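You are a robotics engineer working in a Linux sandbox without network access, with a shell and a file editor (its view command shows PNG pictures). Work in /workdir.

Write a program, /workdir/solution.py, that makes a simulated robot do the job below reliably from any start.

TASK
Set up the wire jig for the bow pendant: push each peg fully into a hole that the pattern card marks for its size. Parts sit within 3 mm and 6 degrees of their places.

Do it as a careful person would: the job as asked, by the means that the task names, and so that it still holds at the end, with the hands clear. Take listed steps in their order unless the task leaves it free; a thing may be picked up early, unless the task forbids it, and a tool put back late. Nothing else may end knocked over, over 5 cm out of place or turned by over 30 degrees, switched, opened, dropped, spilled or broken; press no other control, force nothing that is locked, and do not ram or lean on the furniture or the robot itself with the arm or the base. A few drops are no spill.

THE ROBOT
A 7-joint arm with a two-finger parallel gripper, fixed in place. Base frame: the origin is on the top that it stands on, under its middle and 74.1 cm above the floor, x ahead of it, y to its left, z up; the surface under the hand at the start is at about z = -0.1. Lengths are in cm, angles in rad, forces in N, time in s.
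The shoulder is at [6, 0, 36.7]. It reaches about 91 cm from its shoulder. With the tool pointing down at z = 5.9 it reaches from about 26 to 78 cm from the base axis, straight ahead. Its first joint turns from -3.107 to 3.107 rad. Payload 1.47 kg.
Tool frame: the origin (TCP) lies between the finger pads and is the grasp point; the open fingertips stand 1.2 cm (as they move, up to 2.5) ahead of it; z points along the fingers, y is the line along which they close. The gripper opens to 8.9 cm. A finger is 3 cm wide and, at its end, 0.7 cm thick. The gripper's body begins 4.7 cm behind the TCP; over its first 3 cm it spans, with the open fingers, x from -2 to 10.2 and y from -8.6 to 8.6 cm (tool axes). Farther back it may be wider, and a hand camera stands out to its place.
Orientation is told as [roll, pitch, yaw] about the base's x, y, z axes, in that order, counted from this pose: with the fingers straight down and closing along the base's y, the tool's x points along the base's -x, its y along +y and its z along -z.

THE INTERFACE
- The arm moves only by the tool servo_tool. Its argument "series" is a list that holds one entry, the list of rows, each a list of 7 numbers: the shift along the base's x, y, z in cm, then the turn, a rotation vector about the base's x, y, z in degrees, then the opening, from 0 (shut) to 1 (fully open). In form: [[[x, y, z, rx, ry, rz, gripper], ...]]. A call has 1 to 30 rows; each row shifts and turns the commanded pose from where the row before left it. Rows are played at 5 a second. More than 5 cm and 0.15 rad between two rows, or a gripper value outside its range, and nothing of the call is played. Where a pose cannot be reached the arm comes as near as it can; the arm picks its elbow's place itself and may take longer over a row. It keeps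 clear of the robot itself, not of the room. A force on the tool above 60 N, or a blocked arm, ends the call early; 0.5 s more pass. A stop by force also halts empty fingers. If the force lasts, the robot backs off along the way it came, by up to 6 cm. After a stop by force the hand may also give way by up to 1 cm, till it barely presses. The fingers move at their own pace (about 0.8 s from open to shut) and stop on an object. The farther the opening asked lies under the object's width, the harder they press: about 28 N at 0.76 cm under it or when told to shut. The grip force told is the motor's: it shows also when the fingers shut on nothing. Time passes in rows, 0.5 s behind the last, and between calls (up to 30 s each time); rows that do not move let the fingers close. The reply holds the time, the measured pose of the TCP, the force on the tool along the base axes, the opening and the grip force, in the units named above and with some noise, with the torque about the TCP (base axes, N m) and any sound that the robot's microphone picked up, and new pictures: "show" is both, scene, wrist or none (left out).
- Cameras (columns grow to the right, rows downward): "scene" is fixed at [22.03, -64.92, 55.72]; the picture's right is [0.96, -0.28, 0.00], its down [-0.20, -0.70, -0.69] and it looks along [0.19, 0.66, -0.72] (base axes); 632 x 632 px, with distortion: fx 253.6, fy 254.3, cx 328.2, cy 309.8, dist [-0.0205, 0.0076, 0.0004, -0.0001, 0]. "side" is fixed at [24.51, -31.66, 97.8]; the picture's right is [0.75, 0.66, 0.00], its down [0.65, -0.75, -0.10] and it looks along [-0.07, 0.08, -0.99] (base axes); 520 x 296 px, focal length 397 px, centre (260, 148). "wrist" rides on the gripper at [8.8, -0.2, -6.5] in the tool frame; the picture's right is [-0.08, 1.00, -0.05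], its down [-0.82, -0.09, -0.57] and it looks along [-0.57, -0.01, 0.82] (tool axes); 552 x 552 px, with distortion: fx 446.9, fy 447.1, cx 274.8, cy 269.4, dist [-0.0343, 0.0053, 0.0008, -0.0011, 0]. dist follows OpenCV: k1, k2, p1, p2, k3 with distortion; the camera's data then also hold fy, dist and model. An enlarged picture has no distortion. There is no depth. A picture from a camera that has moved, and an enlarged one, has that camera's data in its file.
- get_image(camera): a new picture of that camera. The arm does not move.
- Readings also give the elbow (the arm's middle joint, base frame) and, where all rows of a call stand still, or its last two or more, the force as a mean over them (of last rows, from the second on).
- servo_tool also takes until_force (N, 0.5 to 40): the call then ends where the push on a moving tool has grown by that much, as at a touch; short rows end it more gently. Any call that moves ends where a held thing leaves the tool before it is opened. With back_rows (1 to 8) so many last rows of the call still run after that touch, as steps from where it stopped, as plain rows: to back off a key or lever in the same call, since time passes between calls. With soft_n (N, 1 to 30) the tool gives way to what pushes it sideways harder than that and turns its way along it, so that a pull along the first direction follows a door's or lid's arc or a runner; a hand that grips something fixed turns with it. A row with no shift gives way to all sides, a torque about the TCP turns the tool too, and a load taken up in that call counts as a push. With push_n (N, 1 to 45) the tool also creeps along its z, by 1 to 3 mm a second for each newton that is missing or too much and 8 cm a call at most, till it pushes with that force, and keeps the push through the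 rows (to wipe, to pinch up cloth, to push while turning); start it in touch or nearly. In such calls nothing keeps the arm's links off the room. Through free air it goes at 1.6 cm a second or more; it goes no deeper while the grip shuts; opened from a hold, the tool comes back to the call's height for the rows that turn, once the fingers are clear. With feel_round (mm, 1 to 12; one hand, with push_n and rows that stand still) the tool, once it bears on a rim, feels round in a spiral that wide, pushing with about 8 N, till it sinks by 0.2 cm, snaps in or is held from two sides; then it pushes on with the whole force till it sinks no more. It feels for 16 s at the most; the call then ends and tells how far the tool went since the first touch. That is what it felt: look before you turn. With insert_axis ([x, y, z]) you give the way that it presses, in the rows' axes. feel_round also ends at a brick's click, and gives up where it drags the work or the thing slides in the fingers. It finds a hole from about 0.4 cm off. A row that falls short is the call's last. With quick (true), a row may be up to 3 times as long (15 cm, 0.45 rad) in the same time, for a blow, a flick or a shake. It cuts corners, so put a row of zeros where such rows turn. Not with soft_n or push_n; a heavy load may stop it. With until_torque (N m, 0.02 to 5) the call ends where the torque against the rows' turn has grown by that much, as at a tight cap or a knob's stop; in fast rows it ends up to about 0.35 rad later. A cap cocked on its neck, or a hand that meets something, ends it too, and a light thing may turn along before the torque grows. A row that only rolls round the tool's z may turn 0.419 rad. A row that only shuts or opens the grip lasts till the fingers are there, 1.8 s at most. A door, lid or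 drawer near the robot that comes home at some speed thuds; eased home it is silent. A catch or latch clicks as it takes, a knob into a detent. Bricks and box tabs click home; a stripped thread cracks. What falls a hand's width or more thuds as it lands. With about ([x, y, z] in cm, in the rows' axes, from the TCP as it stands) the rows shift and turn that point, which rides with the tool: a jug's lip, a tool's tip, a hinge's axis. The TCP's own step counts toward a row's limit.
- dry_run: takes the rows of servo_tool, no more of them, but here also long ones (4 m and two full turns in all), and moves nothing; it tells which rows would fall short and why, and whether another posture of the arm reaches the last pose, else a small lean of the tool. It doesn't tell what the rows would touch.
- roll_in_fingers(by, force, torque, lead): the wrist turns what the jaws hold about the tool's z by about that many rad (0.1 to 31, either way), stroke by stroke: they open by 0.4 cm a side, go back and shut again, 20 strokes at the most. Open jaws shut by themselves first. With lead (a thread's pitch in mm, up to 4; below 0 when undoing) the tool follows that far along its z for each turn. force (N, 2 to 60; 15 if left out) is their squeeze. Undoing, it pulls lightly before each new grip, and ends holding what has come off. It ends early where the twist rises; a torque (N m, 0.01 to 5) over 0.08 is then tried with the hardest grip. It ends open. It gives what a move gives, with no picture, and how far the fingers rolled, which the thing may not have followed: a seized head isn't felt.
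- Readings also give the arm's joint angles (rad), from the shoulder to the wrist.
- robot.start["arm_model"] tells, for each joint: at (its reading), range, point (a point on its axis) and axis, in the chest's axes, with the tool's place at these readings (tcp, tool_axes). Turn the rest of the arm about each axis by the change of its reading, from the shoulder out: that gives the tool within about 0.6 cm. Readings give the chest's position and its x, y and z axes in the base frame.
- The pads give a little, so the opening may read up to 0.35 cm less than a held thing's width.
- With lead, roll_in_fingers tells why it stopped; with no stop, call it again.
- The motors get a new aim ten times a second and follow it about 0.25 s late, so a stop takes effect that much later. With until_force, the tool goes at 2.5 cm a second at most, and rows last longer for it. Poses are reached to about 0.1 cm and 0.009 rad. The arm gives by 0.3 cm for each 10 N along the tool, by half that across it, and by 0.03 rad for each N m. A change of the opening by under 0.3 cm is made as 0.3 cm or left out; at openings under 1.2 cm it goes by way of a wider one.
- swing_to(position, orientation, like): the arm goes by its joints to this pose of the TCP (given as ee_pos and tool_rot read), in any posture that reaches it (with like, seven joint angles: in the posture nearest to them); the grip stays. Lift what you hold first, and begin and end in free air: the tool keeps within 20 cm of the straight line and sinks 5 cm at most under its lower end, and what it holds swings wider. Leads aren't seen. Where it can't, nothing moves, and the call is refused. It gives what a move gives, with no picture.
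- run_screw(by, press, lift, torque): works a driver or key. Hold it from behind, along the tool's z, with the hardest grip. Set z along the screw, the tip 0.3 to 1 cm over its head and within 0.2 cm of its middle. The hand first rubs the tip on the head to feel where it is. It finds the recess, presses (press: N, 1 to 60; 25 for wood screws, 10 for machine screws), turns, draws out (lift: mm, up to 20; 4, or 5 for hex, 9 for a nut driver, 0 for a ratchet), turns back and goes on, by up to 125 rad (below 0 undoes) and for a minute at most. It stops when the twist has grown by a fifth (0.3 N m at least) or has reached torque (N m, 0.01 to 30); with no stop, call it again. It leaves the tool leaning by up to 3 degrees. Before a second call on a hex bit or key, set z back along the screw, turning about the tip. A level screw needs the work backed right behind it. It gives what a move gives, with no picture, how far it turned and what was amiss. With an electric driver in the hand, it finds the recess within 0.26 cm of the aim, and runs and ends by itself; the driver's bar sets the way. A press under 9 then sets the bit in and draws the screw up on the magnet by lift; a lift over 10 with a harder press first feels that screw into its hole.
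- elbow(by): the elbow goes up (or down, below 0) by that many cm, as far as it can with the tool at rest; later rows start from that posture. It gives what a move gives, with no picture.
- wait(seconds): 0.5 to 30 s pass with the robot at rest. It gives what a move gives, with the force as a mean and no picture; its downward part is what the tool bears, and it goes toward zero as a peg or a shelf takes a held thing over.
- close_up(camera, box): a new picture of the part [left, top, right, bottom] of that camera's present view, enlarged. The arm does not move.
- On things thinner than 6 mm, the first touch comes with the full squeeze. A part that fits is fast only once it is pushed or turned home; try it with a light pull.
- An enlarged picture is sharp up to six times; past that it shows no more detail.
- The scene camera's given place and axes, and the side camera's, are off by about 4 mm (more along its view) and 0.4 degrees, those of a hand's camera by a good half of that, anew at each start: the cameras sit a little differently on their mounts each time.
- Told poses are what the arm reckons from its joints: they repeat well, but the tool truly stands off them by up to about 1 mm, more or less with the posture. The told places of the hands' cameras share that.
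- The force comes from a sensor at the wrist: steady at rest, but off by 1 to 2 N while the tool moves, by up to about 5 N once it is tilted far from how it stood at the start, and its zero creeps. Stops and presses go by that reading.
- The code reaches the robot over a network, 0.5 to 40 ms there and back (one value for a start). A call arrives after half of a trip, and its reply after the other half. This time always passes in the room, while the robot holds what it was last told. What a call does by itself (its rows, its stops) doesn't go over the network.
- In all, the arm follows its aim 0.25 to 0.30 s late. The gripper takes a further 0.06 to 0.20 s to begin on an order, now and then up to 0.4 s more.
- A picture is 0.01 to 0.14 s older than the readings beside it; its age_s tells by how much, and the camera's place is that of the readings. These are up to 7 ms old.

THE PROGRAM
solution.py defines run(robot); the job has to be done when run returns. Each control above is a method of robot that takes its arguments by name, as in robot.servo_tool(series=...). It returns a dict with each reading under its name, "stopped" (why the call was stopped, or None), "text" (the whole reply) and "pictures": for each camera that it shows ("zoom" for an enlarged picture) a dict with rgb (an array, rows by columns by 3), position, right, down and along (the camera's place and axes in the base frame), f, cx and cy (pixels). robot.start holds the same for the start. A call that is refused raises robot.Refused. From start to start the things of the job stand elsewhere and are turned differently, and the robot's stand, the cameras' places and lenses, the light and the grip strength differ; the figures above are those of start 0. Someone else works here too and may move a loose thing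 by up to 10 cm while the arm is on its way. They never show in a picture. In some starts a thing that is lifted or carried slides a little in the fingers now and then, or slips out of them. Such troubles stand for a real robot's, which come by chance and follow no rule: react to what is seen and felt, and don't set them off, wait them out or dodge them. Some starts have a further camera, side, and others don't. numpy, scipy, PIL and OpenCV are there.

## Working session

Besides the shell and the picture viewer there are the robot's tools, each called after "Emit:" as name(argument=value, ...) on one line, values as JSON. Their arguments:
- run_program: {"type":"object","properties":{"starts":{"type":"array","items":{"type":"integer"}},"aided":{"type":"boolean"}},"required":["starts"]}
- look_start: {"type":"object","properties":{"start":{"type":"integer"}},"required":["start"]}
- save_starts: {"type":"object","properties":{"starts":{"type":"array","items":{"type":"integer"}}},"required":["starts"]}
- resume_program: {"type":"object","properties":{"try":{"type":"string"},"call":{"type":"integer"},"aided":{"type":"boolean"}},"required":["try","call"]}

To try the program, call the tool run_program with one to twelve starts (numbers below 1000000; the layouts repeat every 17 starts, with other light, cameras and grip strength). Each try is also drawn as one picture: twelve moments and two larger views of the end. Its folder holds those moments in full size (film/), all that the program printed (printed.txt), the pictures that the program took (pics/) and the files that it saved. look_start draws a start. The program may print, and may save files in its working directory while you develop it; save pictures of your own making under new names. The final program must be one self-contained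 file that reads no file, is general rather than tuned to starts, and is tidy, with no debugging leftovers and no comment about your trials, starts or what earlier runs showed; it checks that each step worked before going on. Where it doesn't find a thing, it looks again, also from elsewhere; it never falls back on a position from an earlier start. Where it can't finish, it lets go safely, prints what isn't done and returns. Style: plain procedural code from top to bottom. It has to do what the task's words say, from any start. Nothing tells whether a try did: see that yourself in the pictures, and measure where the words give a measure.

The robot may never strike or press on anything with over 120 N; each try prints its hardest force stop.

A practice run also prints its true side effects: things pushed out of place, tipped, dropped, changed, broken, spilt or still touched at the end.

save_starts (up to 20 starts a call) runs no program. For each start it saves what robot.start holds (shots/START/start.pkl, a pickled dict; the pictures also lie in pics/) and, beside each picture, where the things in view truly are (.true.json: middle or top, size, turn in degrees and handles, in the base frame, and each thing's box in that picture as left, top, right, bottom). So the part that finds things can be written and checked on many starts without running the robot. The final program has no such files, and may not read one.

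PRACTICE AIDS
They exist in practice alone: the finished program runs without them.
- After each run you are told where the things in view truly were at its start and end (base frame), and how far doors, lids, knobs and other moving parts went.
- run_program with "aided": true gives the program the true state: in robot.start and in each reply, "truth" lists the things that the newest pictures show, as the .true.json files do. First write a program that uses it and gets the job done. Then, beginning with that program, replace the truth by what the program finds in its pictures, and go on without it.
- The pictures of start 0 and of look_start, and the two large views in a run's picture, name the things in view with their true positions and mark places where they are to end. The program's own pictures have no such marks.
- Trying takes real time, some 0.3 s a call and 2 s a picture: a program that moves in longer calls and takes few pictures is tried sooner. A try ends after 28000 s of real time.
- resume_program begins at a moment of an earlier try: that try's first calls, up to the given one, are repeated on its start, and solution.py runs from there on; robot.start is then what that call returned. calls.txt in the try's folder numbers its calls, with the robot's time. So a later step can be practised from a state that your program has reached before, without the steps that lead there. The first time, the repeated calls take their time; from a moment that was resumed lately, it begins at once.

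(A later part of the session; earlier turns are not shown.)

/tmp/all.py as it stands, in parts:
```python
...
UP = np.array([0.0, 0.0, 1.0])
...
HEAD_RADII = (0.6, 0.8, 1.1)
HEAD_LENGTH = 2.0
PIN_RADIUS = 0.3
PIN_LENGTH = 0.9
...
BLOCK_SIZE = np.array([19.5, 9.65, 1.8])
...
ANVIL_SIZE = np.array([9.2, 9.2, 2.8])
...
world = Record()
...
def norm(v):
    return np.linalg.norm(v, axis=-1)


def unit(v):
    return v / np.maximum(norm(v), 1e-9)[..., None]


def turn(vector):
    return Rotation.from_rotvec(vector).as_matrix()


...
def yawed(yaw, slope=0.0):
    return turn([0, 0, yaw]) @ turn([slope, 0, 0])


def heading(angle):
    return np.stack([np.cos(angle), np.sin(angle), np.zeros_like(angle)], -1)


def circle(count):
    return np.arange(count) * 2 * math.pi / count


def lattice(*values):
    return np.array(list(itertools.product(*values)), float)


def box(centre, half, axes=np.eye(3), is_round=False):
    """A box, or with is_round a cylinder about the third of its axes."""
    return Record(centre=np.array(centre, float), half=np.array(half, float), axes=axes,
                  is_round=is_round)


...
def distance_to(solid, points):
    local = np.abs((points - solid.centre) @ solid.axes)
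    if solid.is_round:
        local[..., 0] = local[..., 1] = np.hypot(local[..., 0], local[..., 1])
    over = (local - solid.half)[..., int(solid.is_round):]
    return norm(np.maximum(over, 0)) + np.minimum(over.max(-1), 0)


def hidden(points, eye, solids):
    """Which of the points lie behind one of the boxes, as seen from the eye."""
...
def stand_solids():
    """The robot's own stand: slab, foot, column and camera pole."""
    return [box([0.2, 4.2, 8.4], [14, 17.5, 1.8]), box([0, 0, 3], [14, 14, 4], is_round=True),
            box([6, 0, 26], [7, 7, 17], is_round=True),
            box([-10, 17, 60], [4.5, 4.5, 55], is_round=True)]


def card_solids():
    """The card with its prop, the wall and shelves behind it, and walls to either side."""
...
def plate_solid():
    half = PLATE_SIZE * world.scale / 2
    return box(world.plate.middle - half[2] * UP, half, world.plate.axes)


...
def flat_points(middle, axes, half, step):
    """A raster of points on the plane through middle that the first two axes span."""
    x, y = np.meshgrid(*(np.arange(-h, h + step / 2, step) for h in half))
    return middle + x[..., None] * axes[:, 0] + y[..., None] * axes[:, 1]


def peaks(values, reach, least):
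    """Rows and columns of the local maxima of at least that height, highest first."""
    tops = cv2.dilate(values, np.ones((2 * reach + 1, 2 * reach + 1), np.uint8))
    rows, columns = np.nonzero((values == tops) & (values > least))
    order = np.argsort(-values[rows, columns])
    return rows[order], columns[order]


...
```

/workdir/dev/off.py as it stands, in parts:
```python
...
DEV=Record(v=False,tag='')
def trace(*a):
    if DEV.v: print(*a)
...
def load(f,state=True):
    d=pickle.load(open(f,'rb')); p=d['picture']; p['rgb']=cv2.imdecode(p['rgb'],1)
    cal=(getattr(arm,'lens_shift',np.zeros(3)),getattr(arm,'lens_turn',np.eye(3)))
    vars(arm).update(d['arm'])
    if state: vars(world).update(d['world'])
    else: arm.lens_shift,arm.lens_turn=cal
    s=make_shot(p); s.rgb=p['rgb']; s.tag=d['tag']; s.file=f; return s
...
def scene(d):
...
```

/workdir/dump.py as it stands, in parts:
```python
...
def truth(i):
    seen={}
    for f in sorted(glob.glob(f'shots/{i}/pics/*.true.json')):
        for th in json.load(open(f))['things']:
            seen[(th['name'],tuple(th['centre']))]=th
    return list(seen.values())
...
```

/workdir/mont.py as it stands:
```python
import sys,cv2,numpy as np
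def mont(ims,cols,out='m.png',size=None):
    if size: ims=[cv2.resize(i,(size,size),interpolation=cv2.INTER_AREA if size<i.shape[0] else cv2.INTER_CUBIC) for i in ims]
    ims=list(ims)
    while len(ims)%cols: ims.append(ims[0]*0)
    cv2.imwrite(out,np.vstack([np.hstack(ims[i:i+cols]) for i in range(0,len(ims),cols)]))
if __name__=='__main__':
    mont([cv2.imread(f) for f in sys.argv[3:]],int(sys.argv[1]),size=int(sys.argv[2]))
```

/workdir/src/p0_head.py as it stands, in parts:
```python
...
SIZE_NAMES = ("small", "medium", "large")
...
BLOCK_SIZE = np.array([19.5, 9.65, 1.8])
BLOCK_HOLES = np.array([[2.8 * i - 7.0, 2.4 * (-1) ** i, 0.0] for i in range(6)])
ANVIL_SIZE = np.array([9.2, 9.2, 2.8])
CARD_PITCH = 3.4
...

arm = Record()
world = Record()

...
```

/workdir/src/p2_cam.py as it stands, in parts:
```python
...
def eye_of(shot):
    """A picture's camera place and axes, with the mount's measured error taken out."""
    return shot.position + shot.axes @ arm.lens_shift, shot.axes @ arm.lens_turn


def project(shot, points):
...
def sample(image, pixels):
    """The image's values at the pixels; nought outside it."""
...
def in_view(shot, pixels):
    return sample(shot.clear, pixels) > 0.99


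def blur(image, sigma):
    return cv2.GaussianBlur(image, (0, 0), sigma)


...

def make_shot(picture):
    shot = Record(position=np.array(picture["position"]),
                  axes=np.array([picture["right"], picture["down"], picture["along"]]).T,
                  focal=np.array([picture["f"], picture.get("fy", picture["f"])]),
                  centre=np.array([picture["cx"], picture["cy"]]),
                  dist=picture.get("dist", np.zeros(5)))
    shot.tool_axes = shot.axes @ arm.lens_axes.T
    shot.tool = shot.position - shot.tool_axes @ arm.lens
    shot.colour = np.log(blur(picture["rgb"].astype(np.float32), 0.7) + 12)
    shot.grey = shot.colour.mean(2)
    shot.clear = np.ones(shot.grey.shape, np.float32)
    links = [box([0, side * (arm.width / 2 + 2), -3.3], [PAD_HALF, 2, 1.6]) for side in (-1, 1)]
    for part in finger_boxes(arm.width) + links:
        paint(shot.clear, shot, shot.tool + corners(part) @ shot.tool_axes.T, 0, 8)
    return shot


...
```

View /workdir/m2.png

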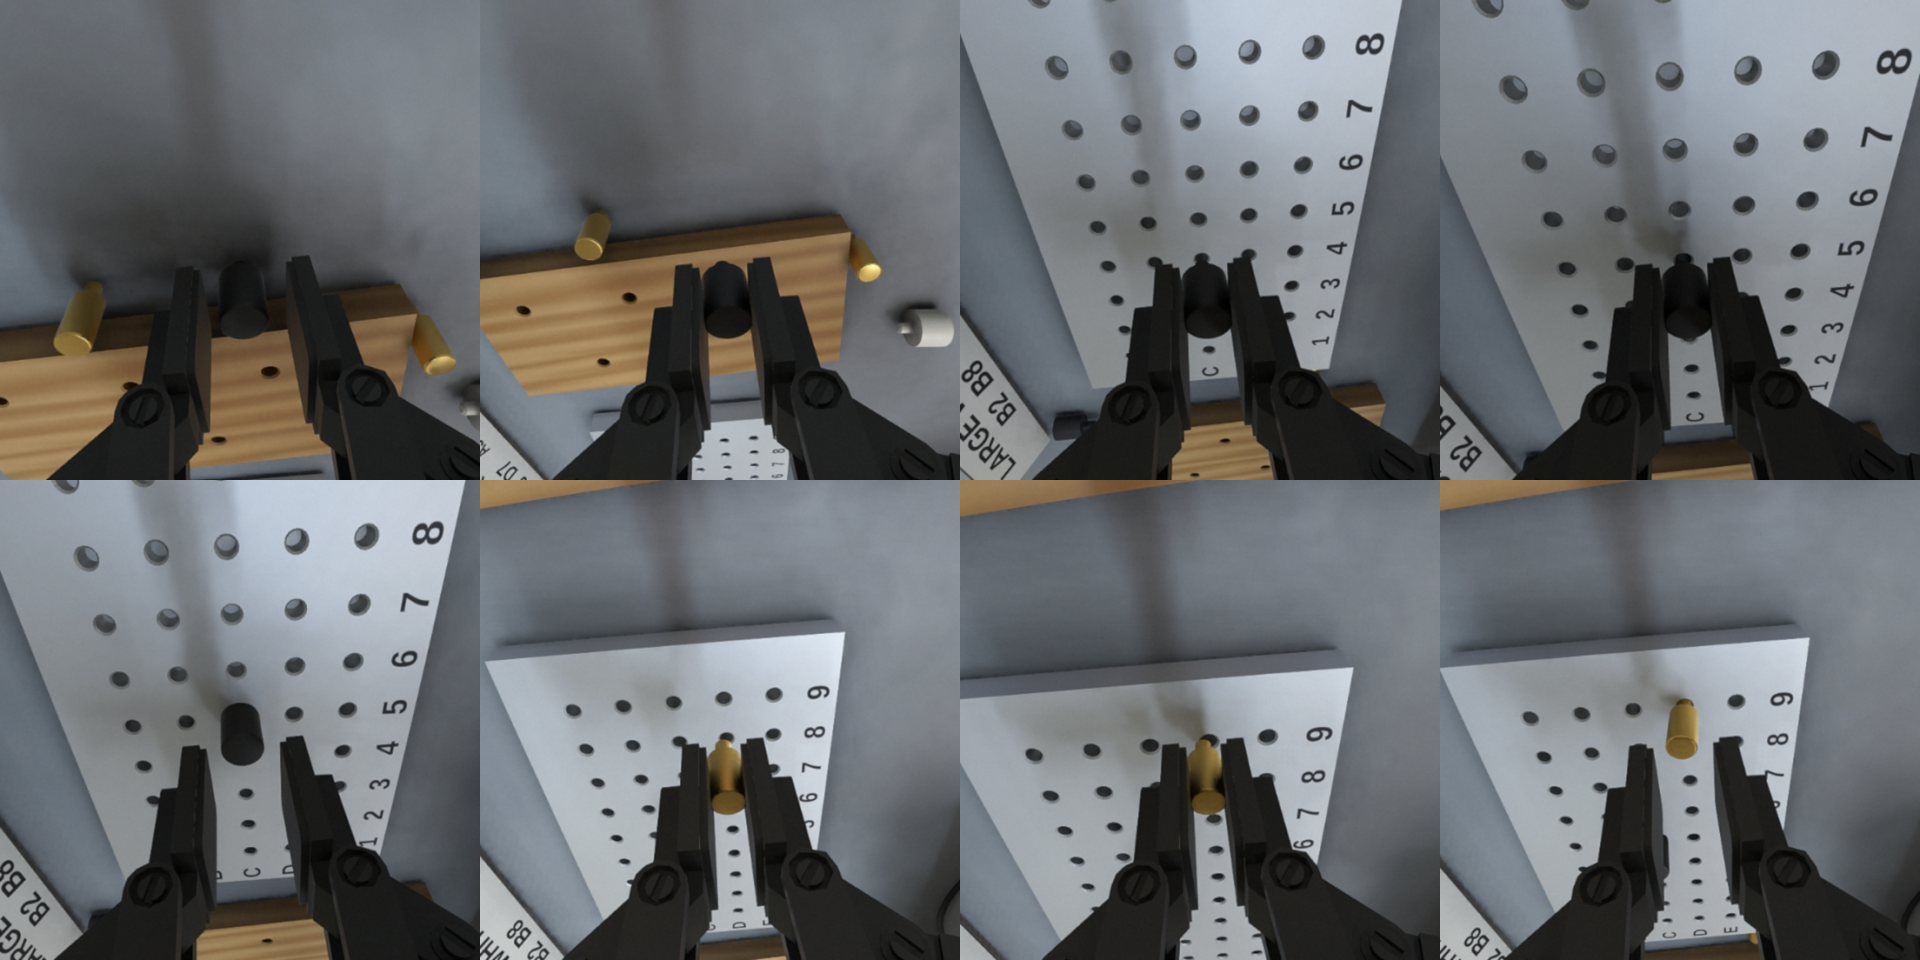

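View /workdir/m.png

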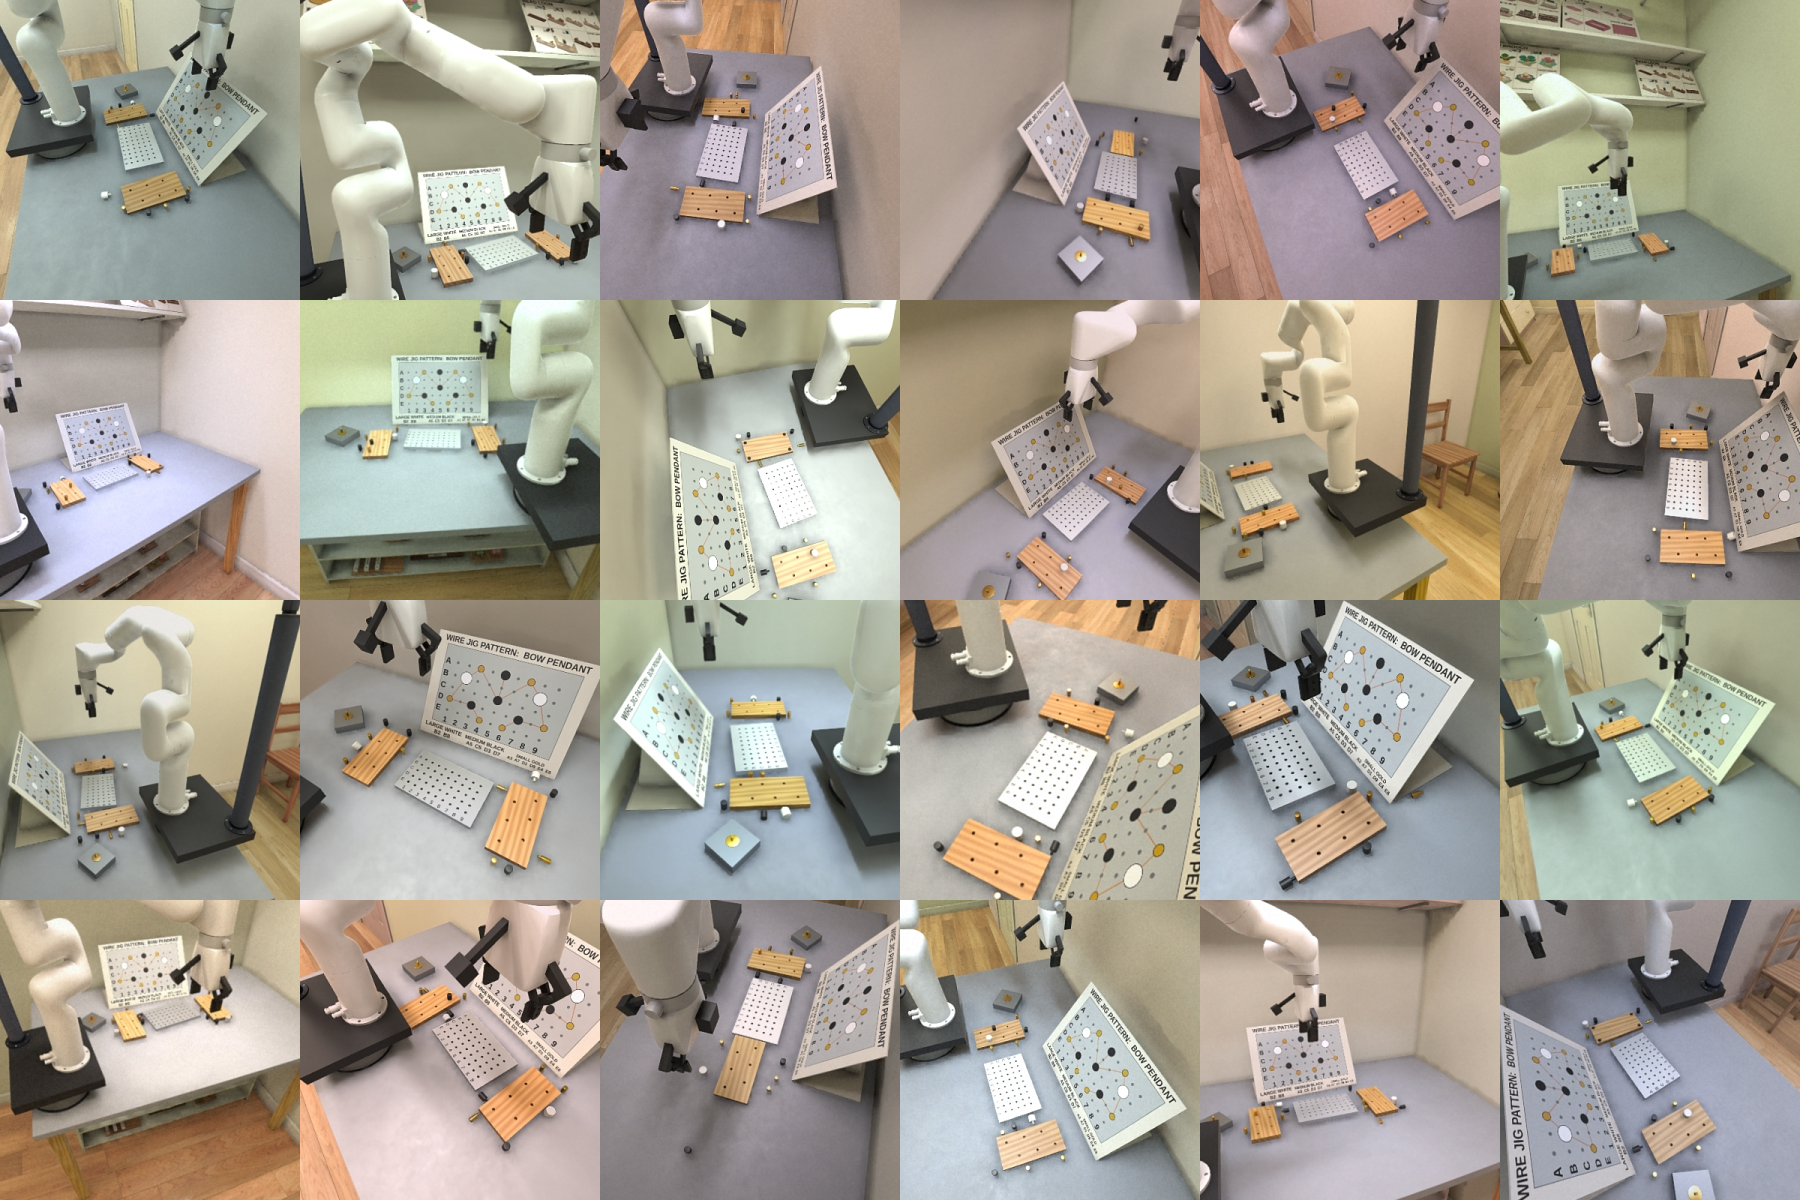

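```bash
cd /workdir && python3 - <<'E'
s=open('src/p2_cam.py').read()
s=s.replace('''def make_shot(picture):''','''def edge_field(colour):
    """For each pixel the doubled angle of its edge, as a vector that is longest on the edge."""
    dx, dy = (cv2.Scharr(colour, -1, *order, scale=1 / 32) for order in ((1, 0), (0, 1)))
    field = np.dstack([(dy * dy - dx * dx).sum(2), -2 * (dx * dy).sum(2)])
    power = (dx * dx + dy * dy).sum(2) + 1e-9
    ridge = power / cv2.dilate(power, np.ones((3, 3), np.uint8))
    return field * ((0.6 + 0.4 * ridge) / (power + 4 * np.median(power) + 1e-4))[..., None]


def make_shot(picture):''')
s=s.replace('''    shot.clear = np.ones(''','''    shot.edges = edge_field(shot.colour)
    shot.clear = np.ones(''')
open('src/p2_cam.py','w').write(s)
E
cat > src/p5_see.py <<'E'


# ---------------------------------------------------------------- matching outlines

def segments(shot, path):
    """Middles, doubled directions and lengths that a path's pieces have in a picture."""
    pixels = project(shot, path)
    dx, dy = np.moveaxis(np.diff(pixels, axis=-2), -1, 0)
    return ((pixels[..., 1:, :] + pixels[..., :-1, :]) / 2,
            unit(np.stack([dx * dx - dy * dy, 2 * dx * dy], -1)), np.hypot(dx, dy))


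def edge_match(shot, path):
    """For each piece of a path: 1 on an edge along it, 0 on nothing, -1 on an edge across it."""
    middles, directions, _ = segments(shot, path)
    return (sample(shot.edges, middles) * directions).sum(-1)


def shows(shot, points, solids):
    return in_view(shot, project(shot, points)) & ~hidden(points, eye_of(shot)[0], solids)


def screens():
    """The big things that can hide a peg."""
    return stand_solids()[:1] + card_solids()[:1] + [plate_solid()] + world.blocks + world.clutter


def climb(worth, start, steps, rounds=7):
    """The numbers near the start that are worth most, by a search with shrinking steps."""
    moves = lattice(*[(0, -1, 1)] * len(steps)) * steps
    for _ in range(rounds):
        worths = worth(start + moves)
        start, moves = start + moves[np.argmax(worths)], 0.65 * moves
    return start, worths.max()


def rim_of(half):
    """A path round the top of a box, from the box's middle."""
    ends = np.array([[-1, -1, 1], [1, -1, 1], [1, 1, 1], [-1, 1, 1], [-1, -1, 1]]) * half
    return np.vstack([np.linspace(a, b, 16, endpoint=False) for a, b in zip(ends, ends[1:])]
                     + [ends[-1]])


def fit_box(solid, shots, step=0.25):
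    """The box set onto its outline, how well that matches and how many outlines' worth shows."""
    rim = rim_of(solid.half) @ solid.axes.T
    seen = [shows(shot, solid.centre + rim[1:], screens()[:2]) for shot in shots]

    def worth(rows):
        spins = np.swapaxes(turn(rows[:, 2:] * UP), 1, 2)
        paths = (solid.centre + rows * [1, 1, 0])[:, None] + rim @ spins
        return sum(edge_match(shot, paths) @ part for shot, part in zip(shots, seen))

    (x, y, yaw), total = climb(worth, np.zeros(3), [step, step, step / solid.half[0]])
    return (box(solid.centre + [x, y, 0], solid.half, yawed(yaw) @ solid.axes),
            total / (np.sum(seen) + 1), np.sum(seen) / len(rim))


def find_boxes(shots, size, taken):
    """Boxes of that size on the table, other than the taken ones."""
    half, step = size * world.scale / 2, 0.25
    middle = np.r_[world.plate.middle[:2], world.table + 2 * half[2]]
    points = flat_points(middle, world.plate.axes, (60, 32), step)
    field, views = np.zeros(points.shape[:2] + (2,), np.float32), np.full(points.shape[:2], 0.3)
    for shot in shots:
        seen = shows(shot, points, screens()[:2])
        ways = 0.01 * heading(world.plate.yaw + circle(8)[:4, None, None]) * [[-1], [1]]
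        matches = edge_match(shot, points[seen][:, None] + ways)[..., 0]
        field[seen] += (matches[:2] - matches[2:]).T / 2
        views += seen
    field = blur(field / views[..., None], 0.8)
    reach, scores, yaws = int(norm(half) / step) + 1, [], circle(120)[:60]
    for yaw in yaws:
        rim = rim_of(half) @ yawed(yaw).T
        columns, rows = (np.round((rim[1:] + rim[:-1]) / 2 / step).astype(int) + reach).T[:2]
        kernel = np.zeros((2 * reach + 1, 2 * reach + 1))
        kernel[rows, columns] = np.repeat([1, -1, 1, -1], 16) / 64
        scores.append(cv2.filter2D(field @ heading(2 * yaw)[:2], -1, kernel))
    found = []
    for row, column in list(zip(*peaks(np.max(scores, 0), 6, 0.15)))[:8]:
        yaw = world.plate.yaw + yaws[np.argmax([score[row, column] for score in scores])]
        solid, match, seen = fit_box(box(points[row, column] - half[2] * UP, half, yawed(yaw)), shots)
        inner = solid.centre + rim_of(half * [0.7, 0.7, 0]) @ solid.axes.T
        if all(distance_to(other, inner).min() > 0 for other in taken + found):
            trace("box", size[0], solid.centre, math.degrees(yaw), match, seen)  # DEV
            if match > 0.5 and seen > 0.6:
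                found.append(solid)
    return found


# ---------------------------------------------------------------- finding pegs

def make_peg(size, middle, axis):
    """A peg by the middle of its head and the direction from its pin to its head."""
    return Record(size=size, middle=middle, axis=axis, radius=HEAD_RADII[size] * world.scale)


def axes_about(axis):
    across = unit(np.cross(UP, axis) if abs(axis[2]) < 0.999 else np.cross(axis, [1.0, 0, 0]))
    return np.column_stack([np.cross(across, axis), across, axis])


def peg_solids(peg):
    """Head and pin."""
    head, pin, thin = np.array([HEAD_LENGTH / 2, PIN_LENGTH / 2, PIN_RADIUS]) * world.scale
    axes = axes_about(peg.axis)
    return [box(peg.middle, [peg.radius, peg.radius, head], axes, is_round=True),
            box(peg.middle - (head + pin) * peg.axis, [thin, thin, pin], axes, is_round=True)]


def cylinder_outlines(middles, axes, radius, half, eye):
    """Paths over what shows of cylinders: the near end, a side, half the far end, a side."""
    toward = eye - middles
    along = (toward * axes).sum(-1, keepdims=True)
    out = toward - along * axes
    edge = np.arccos(np.minimum(radius / norm(out), 1))[:, None]
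    angles = (edge * np.r_[np.ones(22), np.linspace(1, -1, 9), -np.ones(6)]
              + np.r_[circle(16), np.zeros(21)])[..., None]
    levels = np.r_[np.ones(16), np.linspace(1, -1, 7), -np.ones(7), np.linspace(-1, 1, 7)][:, None]
    out = unit(out) * np.reshape(radius, (-1, 1))
    return (middles[:, None] + half * levels * (np.sign(along) * axes)[:, None]
            + np.cos(angles) * out[:, None] + np.sin(angles) * np.cross(axes, out)[:, None])


def peg_outlines(peg, middles, axes, eye):
    head, pin = peg_solids(peg)
    return [cylinder_outlines(middles - norm(part.centre - head.centre) * axes, axes,
                              part.half[0], part.half[2], eye) for part in (head, pin)]


def peg_match(peg, middles, axes, shots, solids):
    """How well outlines of poses near the peg's match, and in how many views it shows."""
    total, views, head = np.zeros(len(middles)), 0.0, peg_solids(peg)[0]
    for shot in shots:
        eye = eye_of(shot)[0]
        paths = peg_outlines(peg, peg.middle[None], peg.axis[None], eye)
        points = np.vstack([(path[0, 1:] + path[0, :-1]) / 2 for path in paths])
        weights = np.concatenate([segments(shot, path[0])[2] for path in paths])
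        rays = points + np.linspace(0.05, 2, 8)[:, None, None] * unit(eye - points)
        behind_head = (distance_to(head, rays) < 0).any(0)
        weights[len(points) // 2:] *= ~behind_head[len(points) // 2:]
        weights *= shows(shot, points, solids) / weights.sum()
        if weights.sum() > 0.3:
            paths = peg_outlines(peg, middles, axes, eye)
            total += np.hstack([edge_match(shot, path) for path in paths]) @ weights
            views += weights.sum()
    return total / (views + 1e-6), views


def fit_peg(peg, shots, step=0.2, rounds=6):
    """The peg set onto its outlines, with its match and the number of its views."""
    shots = [shot for shot in shots if in_view(shot, project(shot, peg.middle))]
    solids, moves = screens(), lattice(*[(0, -1, 1)] * 5) * step
    for _ in range(rounds):
        middles = peg.middle + moves[:, :3]
        axes = unit(peg.axis + moves[:, 3:] @ axes_about(peg.axis)[:, :2].T)
        matches, views = peg_match(peg, middles, axes, shots, solids)
        best = np.argmax(matches)
        peg, moves = make_peg(peg.size, middles[best], axes[best]), 0.65 * moves
    peg.match, peg.views = matches[best], views
    return peg


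def floor_under(points):
    """The height of the table, the plate or the block under each point."""
    heights = np.full(points.shape[:-1], world.table)
    for solid in [plate_solid()] + world.blocks + world.clutter:
        inside = (np.abs((points - solid.centre) @ solid.axes) < solid.half)[..., :2].all(-1)
        heights[inside] = solid.centre[2] + solid.half[2]
    return heights


def busy_spots(shots, middle, half):
    """Spots on the floor where the pictures show edges of several directions close together."""
    spots = flat_points(middle, world.plate.axes, half, 0.25).reshape(-1, 3)
    spots[:, 2] = floor_under(spots)
    total, views = np.zeros(len(spots)), np.zeros(len(spots))
    for shot in shots:
        edges = shot.edges * (norm(shot.edges) > 0.4)[..., None]
        busy = blur(norm(edges), 9) - norm(blur(edges, 9))
        seen = shows(shot, spots + 1.2 * UP, screens())
        total[seen] += sample(busy, project(shot, spots[seen] + 1.2 * UP))
        views += seen
    return spots[(views >= 2) & (total > 0.07 * views)]


def likely_pegs(shots, spots):
    """For each spot the resting peg whose head matches best there, best first."""
    poses = [(UP, PIN_LENGTH), (-UP, 0)] + [(way, 0) for way in heading(circle(16)[:8])]
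    poses += [(unit(way + 0.8 * UP), 0) for way in heading(circle(10))]
    sizes = np.repeat(range(3), len(poses))
    axes, lifts = (np.array(column * 3) for column in zip(*poses))
    radii, half = np.array(HEAD_RADII)[sizes] * world.scale, HEAD_LENGTH * world.scale / 2
    rises = (lifts * world.scale + half * np.abs(axes[:, 2]) + radii * norm(axes[:, :2]))[:, None] * UP
    tiles = np.unique(np.floor(spots / [3, 3, 0.1]), axis=0, return_inverse=True)[1].ravel()
    solids, ranked = screens(), []
    for tile in set(tiles):
        places = spots[tiles == tile]
        middle = places.mean(0)
        total, views = np.zeros((len(places), len(axes))), np.full(len(places), 0.4)
        for shot in shots:
            seen = shows(shot, places + 1.2 * UP, solids)
            if seen.any():
                outlines = cylinder_outlines(middle + rises, axes, radii, half, eye_of(shot)[0])
                pixels, directions, lengths = segments(shot, outlines)
                directions *= (lengths / lengths.sum(1, keepdims=True))[..., None]
                shifts = project(shot, places[seen] + 1.2 * UP) - project(shot, middle + 1.2 * UP)
                edges = sample(shot.edges, np.float32(pixels) + np.float32(shifts)[:, None, None])
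                total[seen] += np.einsum("sokc,okc->so", edges, np.float32(directions))
                views += seen
        ranked += zip(total.max(1) / views, places, total.argmax(1))
    ranked.sort(key=lambda entry: -entry[0])
    return [(match, make_peg(sizes[pose], place + rises[pose], axes[pose]))
            for match, place, pose in ranked if match > 0.25]
E
cat > t.py <<'E'
exec(open('dev/off.py').read())
for d in sorted(glob.glob('runs/00[56]*')):
    if not os.path.exists(d+'/truth.pkl'): continue
    S,T=scene(d); S=[s for s in S if s.tag in('survey','cal')]; DEV.v=True
    print('==',d,len(S),[(t['name'][:5],t['centre'],t['yaw']) for t in T if 'block' in t['name']])
    t0=time.time()
    world.blocks=find_boxes(S,BLOCK_SIZE,[plate_solid()]); world.clutter=find_boxes(S,ANVIL_SIZE,[plate_solid()]+world.blocks); DEV.v=False
    print(round(time.time()-t0,1))
    pickle.dump((world.blocks,world.clutter),open(d+'/boxes.pkl','wb'))
E
python3 t.py 2>&1 | awk '{ if ($1=="box") { if ($(NF-1)>0.3) {$(NF-1)=sprintf("%.2f",$(NF-1)); $NF=sprintf("%.1f",$NF); $(NF-2)=sprintf("%.0f",$(NF-2)); print}} else print }'
```

```text
== runs/005_start1 16 [('left ', [33.8, 20.9, 0.2], -4.0), ('right', [75.6, 17.7, 0.2], -4.0), ('steel', [19.2, 28.9, 0.6], 29.0)]
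box 19.5 [75.62 17.76 0.2 ] 87 0.87 5.2
box 19.5 [33.71 20.94 0.2 ] 87 0.86 5.5
box 9.2 [19.32 29.18 0.7 ] 30 0.50 4.0
box 9.2 [ 8.55 18.26 0.7 ] 90 0.52 0.8
2.2
== runs/006_start0 16 [('right', [29.6, -35.1, 0.8], -88.0), ('left ', [27.8, 6.9, 0.8], -88.0), ('steel', [31.5, 25.4, 1.3], -74.0)]
box 19.5 [ 29.55 -35.13 0.79] 362 0.86 4.3
box 19.5 [27.81 6.86 0.79] 362 0.88 5.2
box 9.2 [31.49 25.2 1.28] 284 0.57 3.4
box 9.2 [ 9.82 -7.25 1.28] 275 0.41 1.4
box 9.2 [ 48.01 -32.78 1.28] 269 0.52 0.9
2.3
== runs/006_start10 16 [('right', [29.9, -49.4, 0.1], -91.0), ('left ', [30.9, -7.4, 0.1], -91.0), ('steel', [40.6, 6.2, 0.7], -100.0)]
box 19.5 [ 29.98 -49.45 0.13] -2 0.88 6.0
box 19.5 [31.03 -7.41 0.13] -2 0.86 5.8
box 9.2 [40.35 5.89 0.6 ] -11 0.49 5.3
box 9.2 [ 49.87 -53.61 0.6 ] 1 0.44 2.5
box 9.2 [ 42.31 -86.44 0.6 ] -83 0.40 0.4
2.5
== runs/006_start11 16 [('steel', [33.8, 22.7, 0.9], -107.0), ('left ', [27.3, 6.5, 0.5], -87.0), ('right', [30.8, -34.0, 0.5], -87.0)]
box 19.5 [ 30.85 -33.95 0.46] -1438 0.88 4.3
box 19.5 [27.37 6.5 0.46] -1438 0.88 4.8
box 19.5 [26.21 45.5 0.46] -1441 0.34 1.0
box 19.5 [24.19 45.31 0.46] -1441 0.35 1.0
box 19.5 [45.13 45.4 0.46] -1444 0.38 0.8
box 9.2 [33.81 22.68 0.94] -1456 0.74 3.7
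box 9.2 [ 48.58 -29.92 0.94] -1525 0.53 0.9
box 9.2 [45.59 41.4 0.94] -1357 0.37 1.0
2.5
== runs/006_start12 16 [('right', [25.9, -49.3, 0.5], -93.0), ('left ', [26.5, -9.0, 0.5], -92.0), ('steel', [35.4, 8.1, 0.9], -58.0)]
box 19.5 [ 25.94 -49.38 0.5 ] 356 0.83 5.2
box 19.5 [26.56 -9.06 0.5 ] 359 0.83 4.3
box 9.2 [35.61 8.56 1. ] 302 0.42 3.5
2.1
== runs/006_start2 16 [('right', [28.8, -41.6, 0.8], -86.0), ('left ', [24.6, -0.5, 0.8], -83.0), ('steel', [30.3, 18.4, 1.2], -83.0)]
box 19.5 [24.54 -0.47 0.8 ] 366 0.84 5.1
box 19.5 [ 28.92 -41.51 0.8 ] 363 0.88 6.0
box 9.2 [30.33 18.57 1.3 ] 276 0.56 4.1
box 9.2 [ 9.5 -7.94 1.3 ] 363 0.51 1.2
box 9.2 [ 46.35 -38.23 1.3 ] 273 0.46 1.8
box 9.2 [ 44.3 -81.27 1.3 ] 273 0.47 0.4
2.4
== runs/006_start3 16 [('right', [29.8, -36.2, 0.2], -2.0), ('left ', [31.1, 5.8, 0.2], -92.0), ('steel', [39.3, 21.6, 0.5], -123.0)]
box 19.5 [ 29.75 -36.28 0.2 ] 628 0.90 6.2
box 19.5 [31.12 5.65 0.2 ] 718 0.87 5.9
box 9.2 [39.34 21.86 0.69] 685 0.41 3.5
2.2
== runs/006_start4 16 [('left ', [25.6, -7.7, 0.7], -90.0), ('steel', [33.0, 8.4, 1.3], -127.0), ('right', [25.5, -49.7, 0.7], -90.0)]
box 19.5 [ 25.47 -49.7 0.72] 2 0.88 6.6
box 19.5 [25.53 -7.74 0.72] -1 0.87 6.5
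box 9.2 [ 34.95 -90.16 1.19] 2 0.70 0.3
box 9.2 [33.12 7.78 1.19] -37 0.43 4.3
box 9.2 [ 44.63 -87.93 1.19] -85 0.43 0.4
box 9.2 [10.8 -8.31 1.19] -1 0.40 2.9
box 9.2 [ 44.97 -55.67 1.19] -1 0.40 2.2
2.7
== runs/006_start5 16 [('left ', [26.6, 29.8, 0.2], -3.0), ('steel', [11.0, 34.0, 0.7], 31.0), ('right', [68.6, 27.9, 0.2], -3.0)]
box 19.5 [26.58 29.76 0.22] -454 0.85 5.4
box 19.5 [68.52 27.88 0.22] -454 0.85 5.6
box 9.2 [10.93 33.98 0.69] -511 0.72 3.8
2.5
== runs/006_start6 16 [('steel', [13.6, 30.3, 1.0], 55.0), ('left ', [31.7, 21.9, 0.4], -3.0), ('right', [73.3, 21.6, 0.4], 179.0)]
box 19.5 [31.69 21.91 0.43] 86 0.87 7.0
box 19.5 [73.22 21.62 0.43] 89 0.65 7.3
box 19.5 [-7.52 22.52 0.43] 89 0.32 1.0
box 9.2 [-2.93 15.09 0.91] 5 0.42 1.0
box 9.2 [13.98 30.38 0.91] 56 0.49 3.8
box 9.2 [78.85 39.43 0.91] -1 0.37 2.0
box 9.2 [ 9.45 15.53 0.91] 83 0.31 2.0
box 9.2 [-3.27 26.84 0.91] 86 0.31 1.2
2.6
== runs/006_start7 16 [('right', [10.7, -32.4, -0.1], 175.0), ('left ', [52.6, -35.7, -0.1], 175.0), ('steel', [67.2, -42.8, 0.5], 144.0)]
box 19.5 [ 10.78 -32.39 -0.11] 264 0.90 6.8
box 19.5 [ 52.63 -35.72 -0.11] 264 0.87 6.0
box 9.2 [ 67.95 -42.79 0.35] 231 0.30 4.1
2.4
== runs/006_start8 16 [('right', [29.2, 15.7, 0.2], 95.0), ('left ', [25.1, 57.5, 0.2], -84.0), ('steel', [28.8, 71.2, 0.6], -108.0)]
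box 19.5 [29.3 15.69 0.16] 5 0.63 6.4
box 19.5 [25.14 57.51 0.16] 5 0.80 5.6
box 9.2 [28.83 71.17 0.63] 71 0.73 3.8
2.4
== runs/006_start9 16 [('right', [27.1, 3.8, 0.6], -85.0), ('left ', [23.5, 45.7, 0.6], -85.0), ('steel', [29.0, 62.7, 1.2], -54.0)]
box 19.5 [23.38 45.6 0.62] 184 0.82 5.3
box 19.5 [27.01 3.76 0.62] 184 0.78 5.2
box 9.2 [ 9.9 -9.12 1.09] 181 0.75 0.7
2.6
```

```bash
cd /workdir && python3 - <<'E'
s=open('src/p5_see.py').read()
a=s.index('def climb'); b=s.index('def find_boxes')
s=s[:a]+'''def rim_of(half):
    """A path round the top of a box, from the box's middle."""
    ends = np.array([[-1, -1, 1], [1, -1, 1], [1, 1, 1], [-1, 1, 1], [-1, -1, 1]]) * half
    return np.vstack([np.linspace(a, b, 16, endpoint=False) for a, b in zip(ends, ends[1:])]
                     + [ends[-1]])


def fit_box(solid, shots):
    """The box set onto its outline, how well that matches and in how many views it shows."""
    rim = solid.centre + rim_of(solid.half) @ solid.axes.T
    seen = [shows(shot, rim[1:], screens()[:2]) for shot in shots]
    moves = 0.25 * NUDGES
    for _ in range(6):
        centres, axes = solid.centre + moves[:, :3], turn(moves[:, 3:4] * UP / 7) @ solid.axes
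        halves = solid.half * (1 + moves[:, 4:] / solid.half[0])
        paths = centres[:, None] + (rim_of(1) * halves[:, None]) @ np.swapaxes(axes, 1, 2)
        totals = sum(edge_match(shot, paths) @ part for shot, part in zip(shots, seen) if part.any())
        best = np.argmax(totals)
        solid, moves = box(centres[best], halves[best], axes[best]), 0.65 * moves
    return solid, np.max(totals) / (np.sum(seen) + 1), np.sum(seen) / len(rim)


'''+s[b:]
a=s.index('        solid, match, seen = fit_box'); b=s.index('    return found')
s=s[:a]+'''        solid = box(points[row, column] - half[2] * UP, half, yawed(yaw))
        inner = solid.centre + rim_of(half * [0.7, 0.7, 0]) @ solid.axes.T
        if all(distance_to(other, inner).min() > 0 for other in taken + found):
            solid, match, views = fit_box(solid, shots)
            trace("box", size[0], solid.centre, solid.half * 2, round(match, 2), round(views, 1))  # DEV
            if match > 0.55 and views > 1.7:
                found.append(solid)
'''+s[b:]
s=s.replace("6, 0.15)))[:8]","6, 0.12)))[:30]")
open('src/p5_see.py','w').write(s)
s=open('src/p0_head.py').read()
s=s.replace('''
arm = Record()''','''
# All ways to change five numbers by one step, for the searches that fit an outline.
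NUDGES = np.array(list(itertools.product((0.0, -1.0, 1.0), repeat=5)))

arm = Record()''')
open('src/p0_head.py','w').write(s)
E
cat > t.py <<'E'
exec(open('dev/off.py').read())
for d in sorted(glob.glob('runs/00[56]*')):
    if not os.path.exists(d+'/truth.pkl'): continue
    S,T=scene(d); S=[s for s in S if s.tag in('survey','cal')]; DEV.v=True
    print('==',d,len(S),[(t['centre'],t['size']) for t in T if 'steel' in t['name']])
    t0=time.time(); tk=stand_solids()+card_solids()[:2]+[plate_solid()]
    world.blocks=find_boxes(S,BLOCK_SIZE,tk); world.clutter=find_boxes(S,ANVIL_SIZE,tk+world.blocks); DEV.v=False
    print(round(time.time()-t0,1))
    pickle.dump((world.blocks,world.clutter),open(d+'/boxes.pkl','wb'))
E
python3 t.py 2>&1 | awk '{ if ($1=="box") { if ($(NF-1)>0.38 && ($2!="19.5" || $(NF-1)<0.85)) print } else print }'
```

```text
== runs/005_start1 16 [([19.2, 28.9, 0.6], [8.9, 8.9, 2.7])]
box 19.5 [77.2  37.38  0.14] [19.62  9.71  1.81] 0.44 3.2
box 19.5 [ 2.97 18.02 -0.14] [19.09  9.45  1.76] 0.55 0.7
box 9.2 [19.16 28.91  0.58] [8.95 8.95 2.72] 0.79 4.0
box 9.2 [ 8.6  18.47  0.21] [8.77 8.77 2.67] 0.54 0.8
2.6
== runs/006_start0 16 [([31.5, 25.4, 1.3], [9.2, 9.2, 2.8])]
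box 9.2 [31.58 25.36  1.3 ] [9.22 9.22 2.8 ] 0.83 3.4
2.6
== runs/006_start10 16 [([40.6, 6.2, 0.7], [9.4, 9.4, 2.8])]
box 9.2 [40.72  6.17  0.57] [9.36 9.36 2.85] 0.78 5.3
box 9.2 [ 42.6  -86.51   0.6 ] [9.05 9.05 2.76] 0.39 0.4
2.7
== runs/006_start11 16 [([33.8, 22.7, 0.9], [9.0, 9.0, 2.7])]
box 9.2 [33.82 22.7   0.94] [8.99 8.99 2.74] 0.82 3.7
2.5
== runs/006_start12 16 [([35.4, 8.1, 0.9], [8.6, 8.6, 2.6])]
box 19.5 [ 25.92 -49.36   0.52] [19.71  9.75  1.82] 0.84 5.2
box 19.5 [26.54 -9.06  0.5 ] [19.76  9.78  1.82] 0.84 4.3
box 19.5 [ 16.54 -23.25   0.33] [19.68  9.74  1.82] 0.4 3.8
box 19.5 [ 24.92 -63.91   0.51] [19.35  9.58  1.79] 0.4 4.0
box 9.2 [35.59  8.47  0.75] [9.18 9.18 2.79] 0.54 3.5
2.4
== runs/006_start2 16 [([30.3, 18.4, 1.2], [8.9, 8.9, 2.7])]
box 9.2 [30.22 18.43  1.3 ] [8.89 8.89 2.71] 0.73 4.1
box 9.2 [ 44.8  -81.32   1.3 ] [8.81 8.81 2.68] 0.48 0.4
2.4
== runs/006_start3 16 [([39.3, 21.6, 0.5], [8.3, 8.3, 2.5])]
box 9.2 [39.36 21.49  0.47] [8.39 8.39 2.55] 0.87 3.5
2.4
== runs/006_start4 16 [([33.0, 8.4, 1.3], [9.6, 9.6, 2.9])]
box 19.5 [18.94  5.67  0.77] [17.73  8.77  1.64] 0.4 4.6
box 9.2 [ 35.19 -90.11   1.19] [7.32 7.32 2.23] 0.71 0.3
box 9.2 [33.07  7.81  1.35] [8.78 8.78 2.67] 0.5 4.3
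box 9.2 [ 44.76 -87.95   1.19] [8.4  8.4  2.56] 0.42 0.4
box 9.2 [ 48.37 -87.94   1.19] [8.95 8.95 2.72] 0.47 0.4
2.8
== runs/006_start5 16 [([11.0, 34.0, 0.7], [8.4, 8.4, 2.5])]
box 9.2 [10.96 33.98  0.69] [8.41 8.41 2.56] 0.84 3.8
2.5
== runs/006_start6 16 [([13.6, 30.3, 1.0], [9.3, 9.3, 2.8])]
box 9.2 [13.65 30.32  0.91] [9.36 9.36 2.85] 0.79 3.8
2.8
== runs/006_start7 16 [([67.2, -42.8, 0.5], [9.4, 9.4, 2.8])]
2.7
== runs/006_start8 16 [([28.8, 71.2, 0.6], [8.6, 8.6, 2.6])]
box 19.5 [29.27 15.65 -0.06] [18.38  9.09  1.7 ] 0.8 6.4
box 19.5 [25.14 57.49  0.14] [18.38  9.09  1.7 ] 0.8 5.6
box 9.2 [28.84 71.21  0.53] [8.67 8.67 2.64] 0.8 3.8
2.8
== runs/006_start9 16 [([29.0, 62.7, 1.2], [9.5, 9.5, 2.9])]
box 19.5 [23.41 45.57  0.72] [17.93  8.88  1.66] 0.84 5.3
box 19.5 [27.03  3.77  0.75] [17.93  8.88  1.66] 0.83 5.2
box 9.2 [30.18 62.44  1.49] [7.7  7.7  2.34] 0.4 4.2
2.6
```

```bash
cd /workdir && python3 - <<'E'
s=open('src/p5_see.py').read()
a=s.index('def find_boxes'); b=s.index('# ---------------------------------------------------------------- finding pegs')
s=s[:a]+'''def edge_map(shots, points):
    """The pictures' mean edge field on a level raster that is turned as the plate is."""
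    field, views = np.zeros(points.shape[:2] + (2,)), np.full(points.shape[:2], 1.0)
    ways = 0.01 * heading(world.plate.yaw + circle(8)[:4, None, None]) * [[-1], [1]]
    for shot in shots:
        seen = shows(shot, points, screens()[:2])
        if seen.any():
            matches = edge_match(shot, points[seen][:, None] + ways)[..., 0]
            field[seen] += (matches[:2] - matches[2:]).T / 2
            views += seen
    return blur(field / views[..., None], 0.8)


def find_boxes(shots, sizes, taken):
    """Boxes of about one of these sizes on the table, other than the taken ones."""
    step = 0.25
    middle = np.r_[world.plate.middle[:2], world.table + np.mean(sizes, axis=0)[2]]
    points = flat_points(middle, world.plate.axes, (64, 34), step)
    field = edge_map(shots, points)
    shapes = list(itertools.product(np.array(sizes) / 2, circle(120)[:60]))
    scores, choices = np.zeros(field.shape[:2]), np.zeros(field.shape[:2], int)
    for index, (half, yaw) in enumerate(shapes):
        rim, reach = rim_of(half) @ yawed(yaw).T, int(norm(half) / step) + 1
        columns, rows = (np.round((rim[1:] + rim[:-1]) / 2 / step).astype(int) + reach).T[:2]
        kernel = np.zeros((2 * reach + 1, 2 * reach + 1))
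        kernel[rows, columns] = np.repeat([1, -1, 1, -1], 16) / 64
        score = cv2.filter2D(np.float32(field @ heading(2 * yaw)[:2]), -1, kernel)
        choices[score > scores], scores = index, np.maximum(score, scores)
    found = []
    for row, column in list(zip(*peaks(scores, 6, 0.25)))[:30]:
        half, yaw = shapes[choices[row, column]]
        solid = box(points[row, column] - half[2] * UP, half, yawed(world.plate.yaw + yaw))
        inner = solid.centre + rim_of(half * [0.7, 0.7, 0]) @ solid.axes.T
        if all(distance_to(other, inner).min() > 0 for other in taken + found):
            solid, match, views = fit_box(solid, shots)
            trace("box", solid.centre, solid.half * 2, round(scores[row, column], 2), round(match, 2), round(views, 1))  # DEV
            if match > 0.55 and views > 1.7:
                found.append(solid)
    return found


'''+s[b:]
s=s.replace("lattice(*[(0, -1, 1)] * 5) * step","step * NUDGES")
s+='''

def find_pegs(shots, middle, half):
    """The pegs that show in at least two of the pictures within a patch of the table."""
    pegs, tried = [], []
    for rough, guess in likely_pegs(shots, busy_spots(shots, middle, half)):
        if (any(norm(guess.middle - other.middle) < 0.6 for other in tried)
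                or any(norm(guess.middle - peg.middle) < peg.radius + 0.55 for peg in pegs)):
            continue
        tried.append(guess)
        peg = max((fit_peg(make_peg(guess.size, guess.middle, end * guess.axis), shots)
                   for end in (1, -1)), key=lambda fitted: fitted.match)
        peg.rough = rough  # DEV
        DEV.all.append(peg)  # DEV
        if peg.match > 0.5 and all(norm(peg.middle - other.middle) > 0.9 * (peg.radius + other.radius)
                                   for other in pegs):
            pegs.append(peg)
    return pegs
'''
open('src/p5_see.py','w').write(s)
s=open('src/p0_head.py').read()
s=s.replace("ANVIL_SIZE = np.array([9.2, 9.2, 2.8])","ANVIL_SIZES = np.outer([0.92, 0.96, 1.0, 1.04, 1.08], [9.0, 9.0, 2.7])")
s=s.replace("BLOCK_HOLES = np.array([[2.8 * i - 7.0, 2.4 * (-1) ** i, 0.0] for i in range(6)])\n","")
open('src/p0_head.py','w').write(s)
E
cat > t.py <<'E'
exec(open('dev/off.py').read())
cv2.setNumThreads(1)
for d in sorted(glob.glob('runs/00[56]*')):
    if not os.path.exists(d+'/truth.pkl'): continue
    S,T=scene(d); S=[s for s in S if s.tag in('survey','cal')]
    t0=time.time(); tk=stand_solids()+card_solids()[:2]+[plate_solid()]
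    world.blocks=find_boxes(S,[BLOCK_SIZE*world.scale],tk); world.clutter=find_boxes(S,ANVIL_SIZES,tk+world.blocks)
    print(d,len(world.blocks),[(t['centre'],t['size'][0]) for t in T if 'steel' in t['name']],[(b.centre,b.half[:1]*2) for b in world.clutter],round(time.time()-t0,1))
    pickle.dump((world.blocks,world.clutter),open(d+'/boxes.pkl','wb'))
E
python3 t.py
cat > t2.py <<'E'
exec(open('dev/off.py').read())
cv2.setNumThreads(1)
from multiprocessing import Pool
def one(d):
    S,T=scene(d); S=[s for s in S if s.tag in('survey','cal')]
    world.blocks,world.clutter=pickle.load(open(d+'/boxes.pkl','rb')); DEV.all=[]
    t0=time.time(); P=find_pegs(S,world.plate.middle,(56,26)); o=[f'== {d} {len(P)} tried {len(DEV.all)} {time.time()-t0:.0f}s']
    T=[t for t in T if t['name'].endswith(' peg')]; used=[]; R=[]
    for t in T:
        p=min(P,key=lambda p:norm(p.middle-t['centre'])); e=p.middle-0.45*world.scale*p.axis-t['centre']; tl=math.degrees(math.acos(p.axis[2]))
        if norm(e)<1.5: used.append(id(p)); R.append((p.rough,p.match,norm(e[:2]),abs(e[2]),abs(tl-t['tilt'])))
        if norm(e)>0.25 or SIZE_NAMES[p.size]!=t['name'][:-4] or abs(tl-t['tilt'])>7: o.append(f"  BAD {t['name']} {t['centre']} t{t['tilt']} got {p.size} e{e} t{tl:.0f} r{p.rough:.2f} m{p.match:.2f} v{p.views:.1f}")
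    for p in P:
        if id(p) not in used: o.append(f"  FALSE {p.size} {p.middle} {p.axis} r{p.rough:.2f} m{p.match:.2f} v{p.views:.1f}")
    o[0]+=f' min {np.min(R,0)[:2]} max {np.max(R,0)[2:]} other {max([p.match for p in DEV.all if min(norm(p.middle-t["centre"]) for t in T)>2.2]+[0]):.2f}'
    return '\n'.join(o)
D=[d for d in sorted(glob.glob('runs/00[56]*')) if os.path.exists(d+'/truth.pkl')]
if sys.argv[1:]: D=[d for d in D if d.split('start')[1] in sys.argv[1:]]
with Pool(2) as p:
    for r in p.imap(one,D): print(r)
E
OMP_NUM_THREADS=1 OPENBLAS_NUM_THREADS=1 python3 t2.py 0 8
```

```text
runs/005_start1 2 [([19.2, 28.9, 0.6], 8.9)] [(array([19.19, 28.91,  0.63]), array([8.89]))] 4.3
runs/006_start0 2 [([31.5, 25.4, 1.3], 9.2)] [(array([31.59, 25.38,  1.31]), array([9.22]))] 4.2
runs/006_start10 2 [([40.6, 6.2, 0.7], 9.4)] [(array([40.72,  6.17,  0.6 ]), array([9.36]))] 4.3
runs/006_start11 2 [([33.8, 22.7, 0.9], 9.0)] [(array([33.82, 22.7 ,  0.95]), array([9.]))] 4.2
runs/006_start12 2 [([35.4, 8.1, 0.9], 8.6)] [] 4.1
runs/006_start2 2 [([30.3, 18.4, 1.2], 8.9)] [(array([30.2 , 18.43,  1.34]), array([8.89]))] 4.2
runs/006_start3 2 [([39.3, 21.6, 0.5], 8.3)] [(array([39.37, 21.48,  0.48]), array([8.39]))] 3.8
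runs/006_start4 2 [([33.0, 8.4, 1.3], 9.6)] [(array([33.  ,  8.39,  1.23]), array([9.61]))] 3.8
runs/006_start5 2 [([11.0, 34.0, 0.7], 8.4)] [(array([10.97, 33.98,  0.71]), array([8.45]))] 3.7
runs/006_start6 2 [([13.6, 30.3, 1.0], 9.3)] [(array([13.65, 30.32,  0.92]), array([9.36]))] 4.0
runs/006_start7 2 [([67.2, -42.8, 0.5], 9.4)] [(array([ 67.18, -42.84,   0.5 ]), array([9.44]))] 3.9
runs/006_start8 2 [([28.8, 71.2, 0.6], 8.6)] [] 3.9
runs/006_start9 2 [([29.0, 62.7, 1.2], 9.5)] [(array([28.89, 62.63,  1.25]), array([9.57]))] 3.7
== runs/006_start0 12 tried 17 8s min [0.35 0.52] max [0.11 0.05 3.41] other 0.38
== runs/006_start8 10 tried 15 9s min [0.44 0.54] max [0.14 0.07 3.67] other 0.37
  BAD small peg [33.2, 22.0, -0.1] t90 got 0 e[ 7.4  -5.7   0.75] t4 r0.54 m0.66 v6.0
  BAD small peg [15.9, 16.9, -0.1] t90 got 1 e[ 2.36 -6.25  0.73] t2 r0.55 m0.70 v6.8
```

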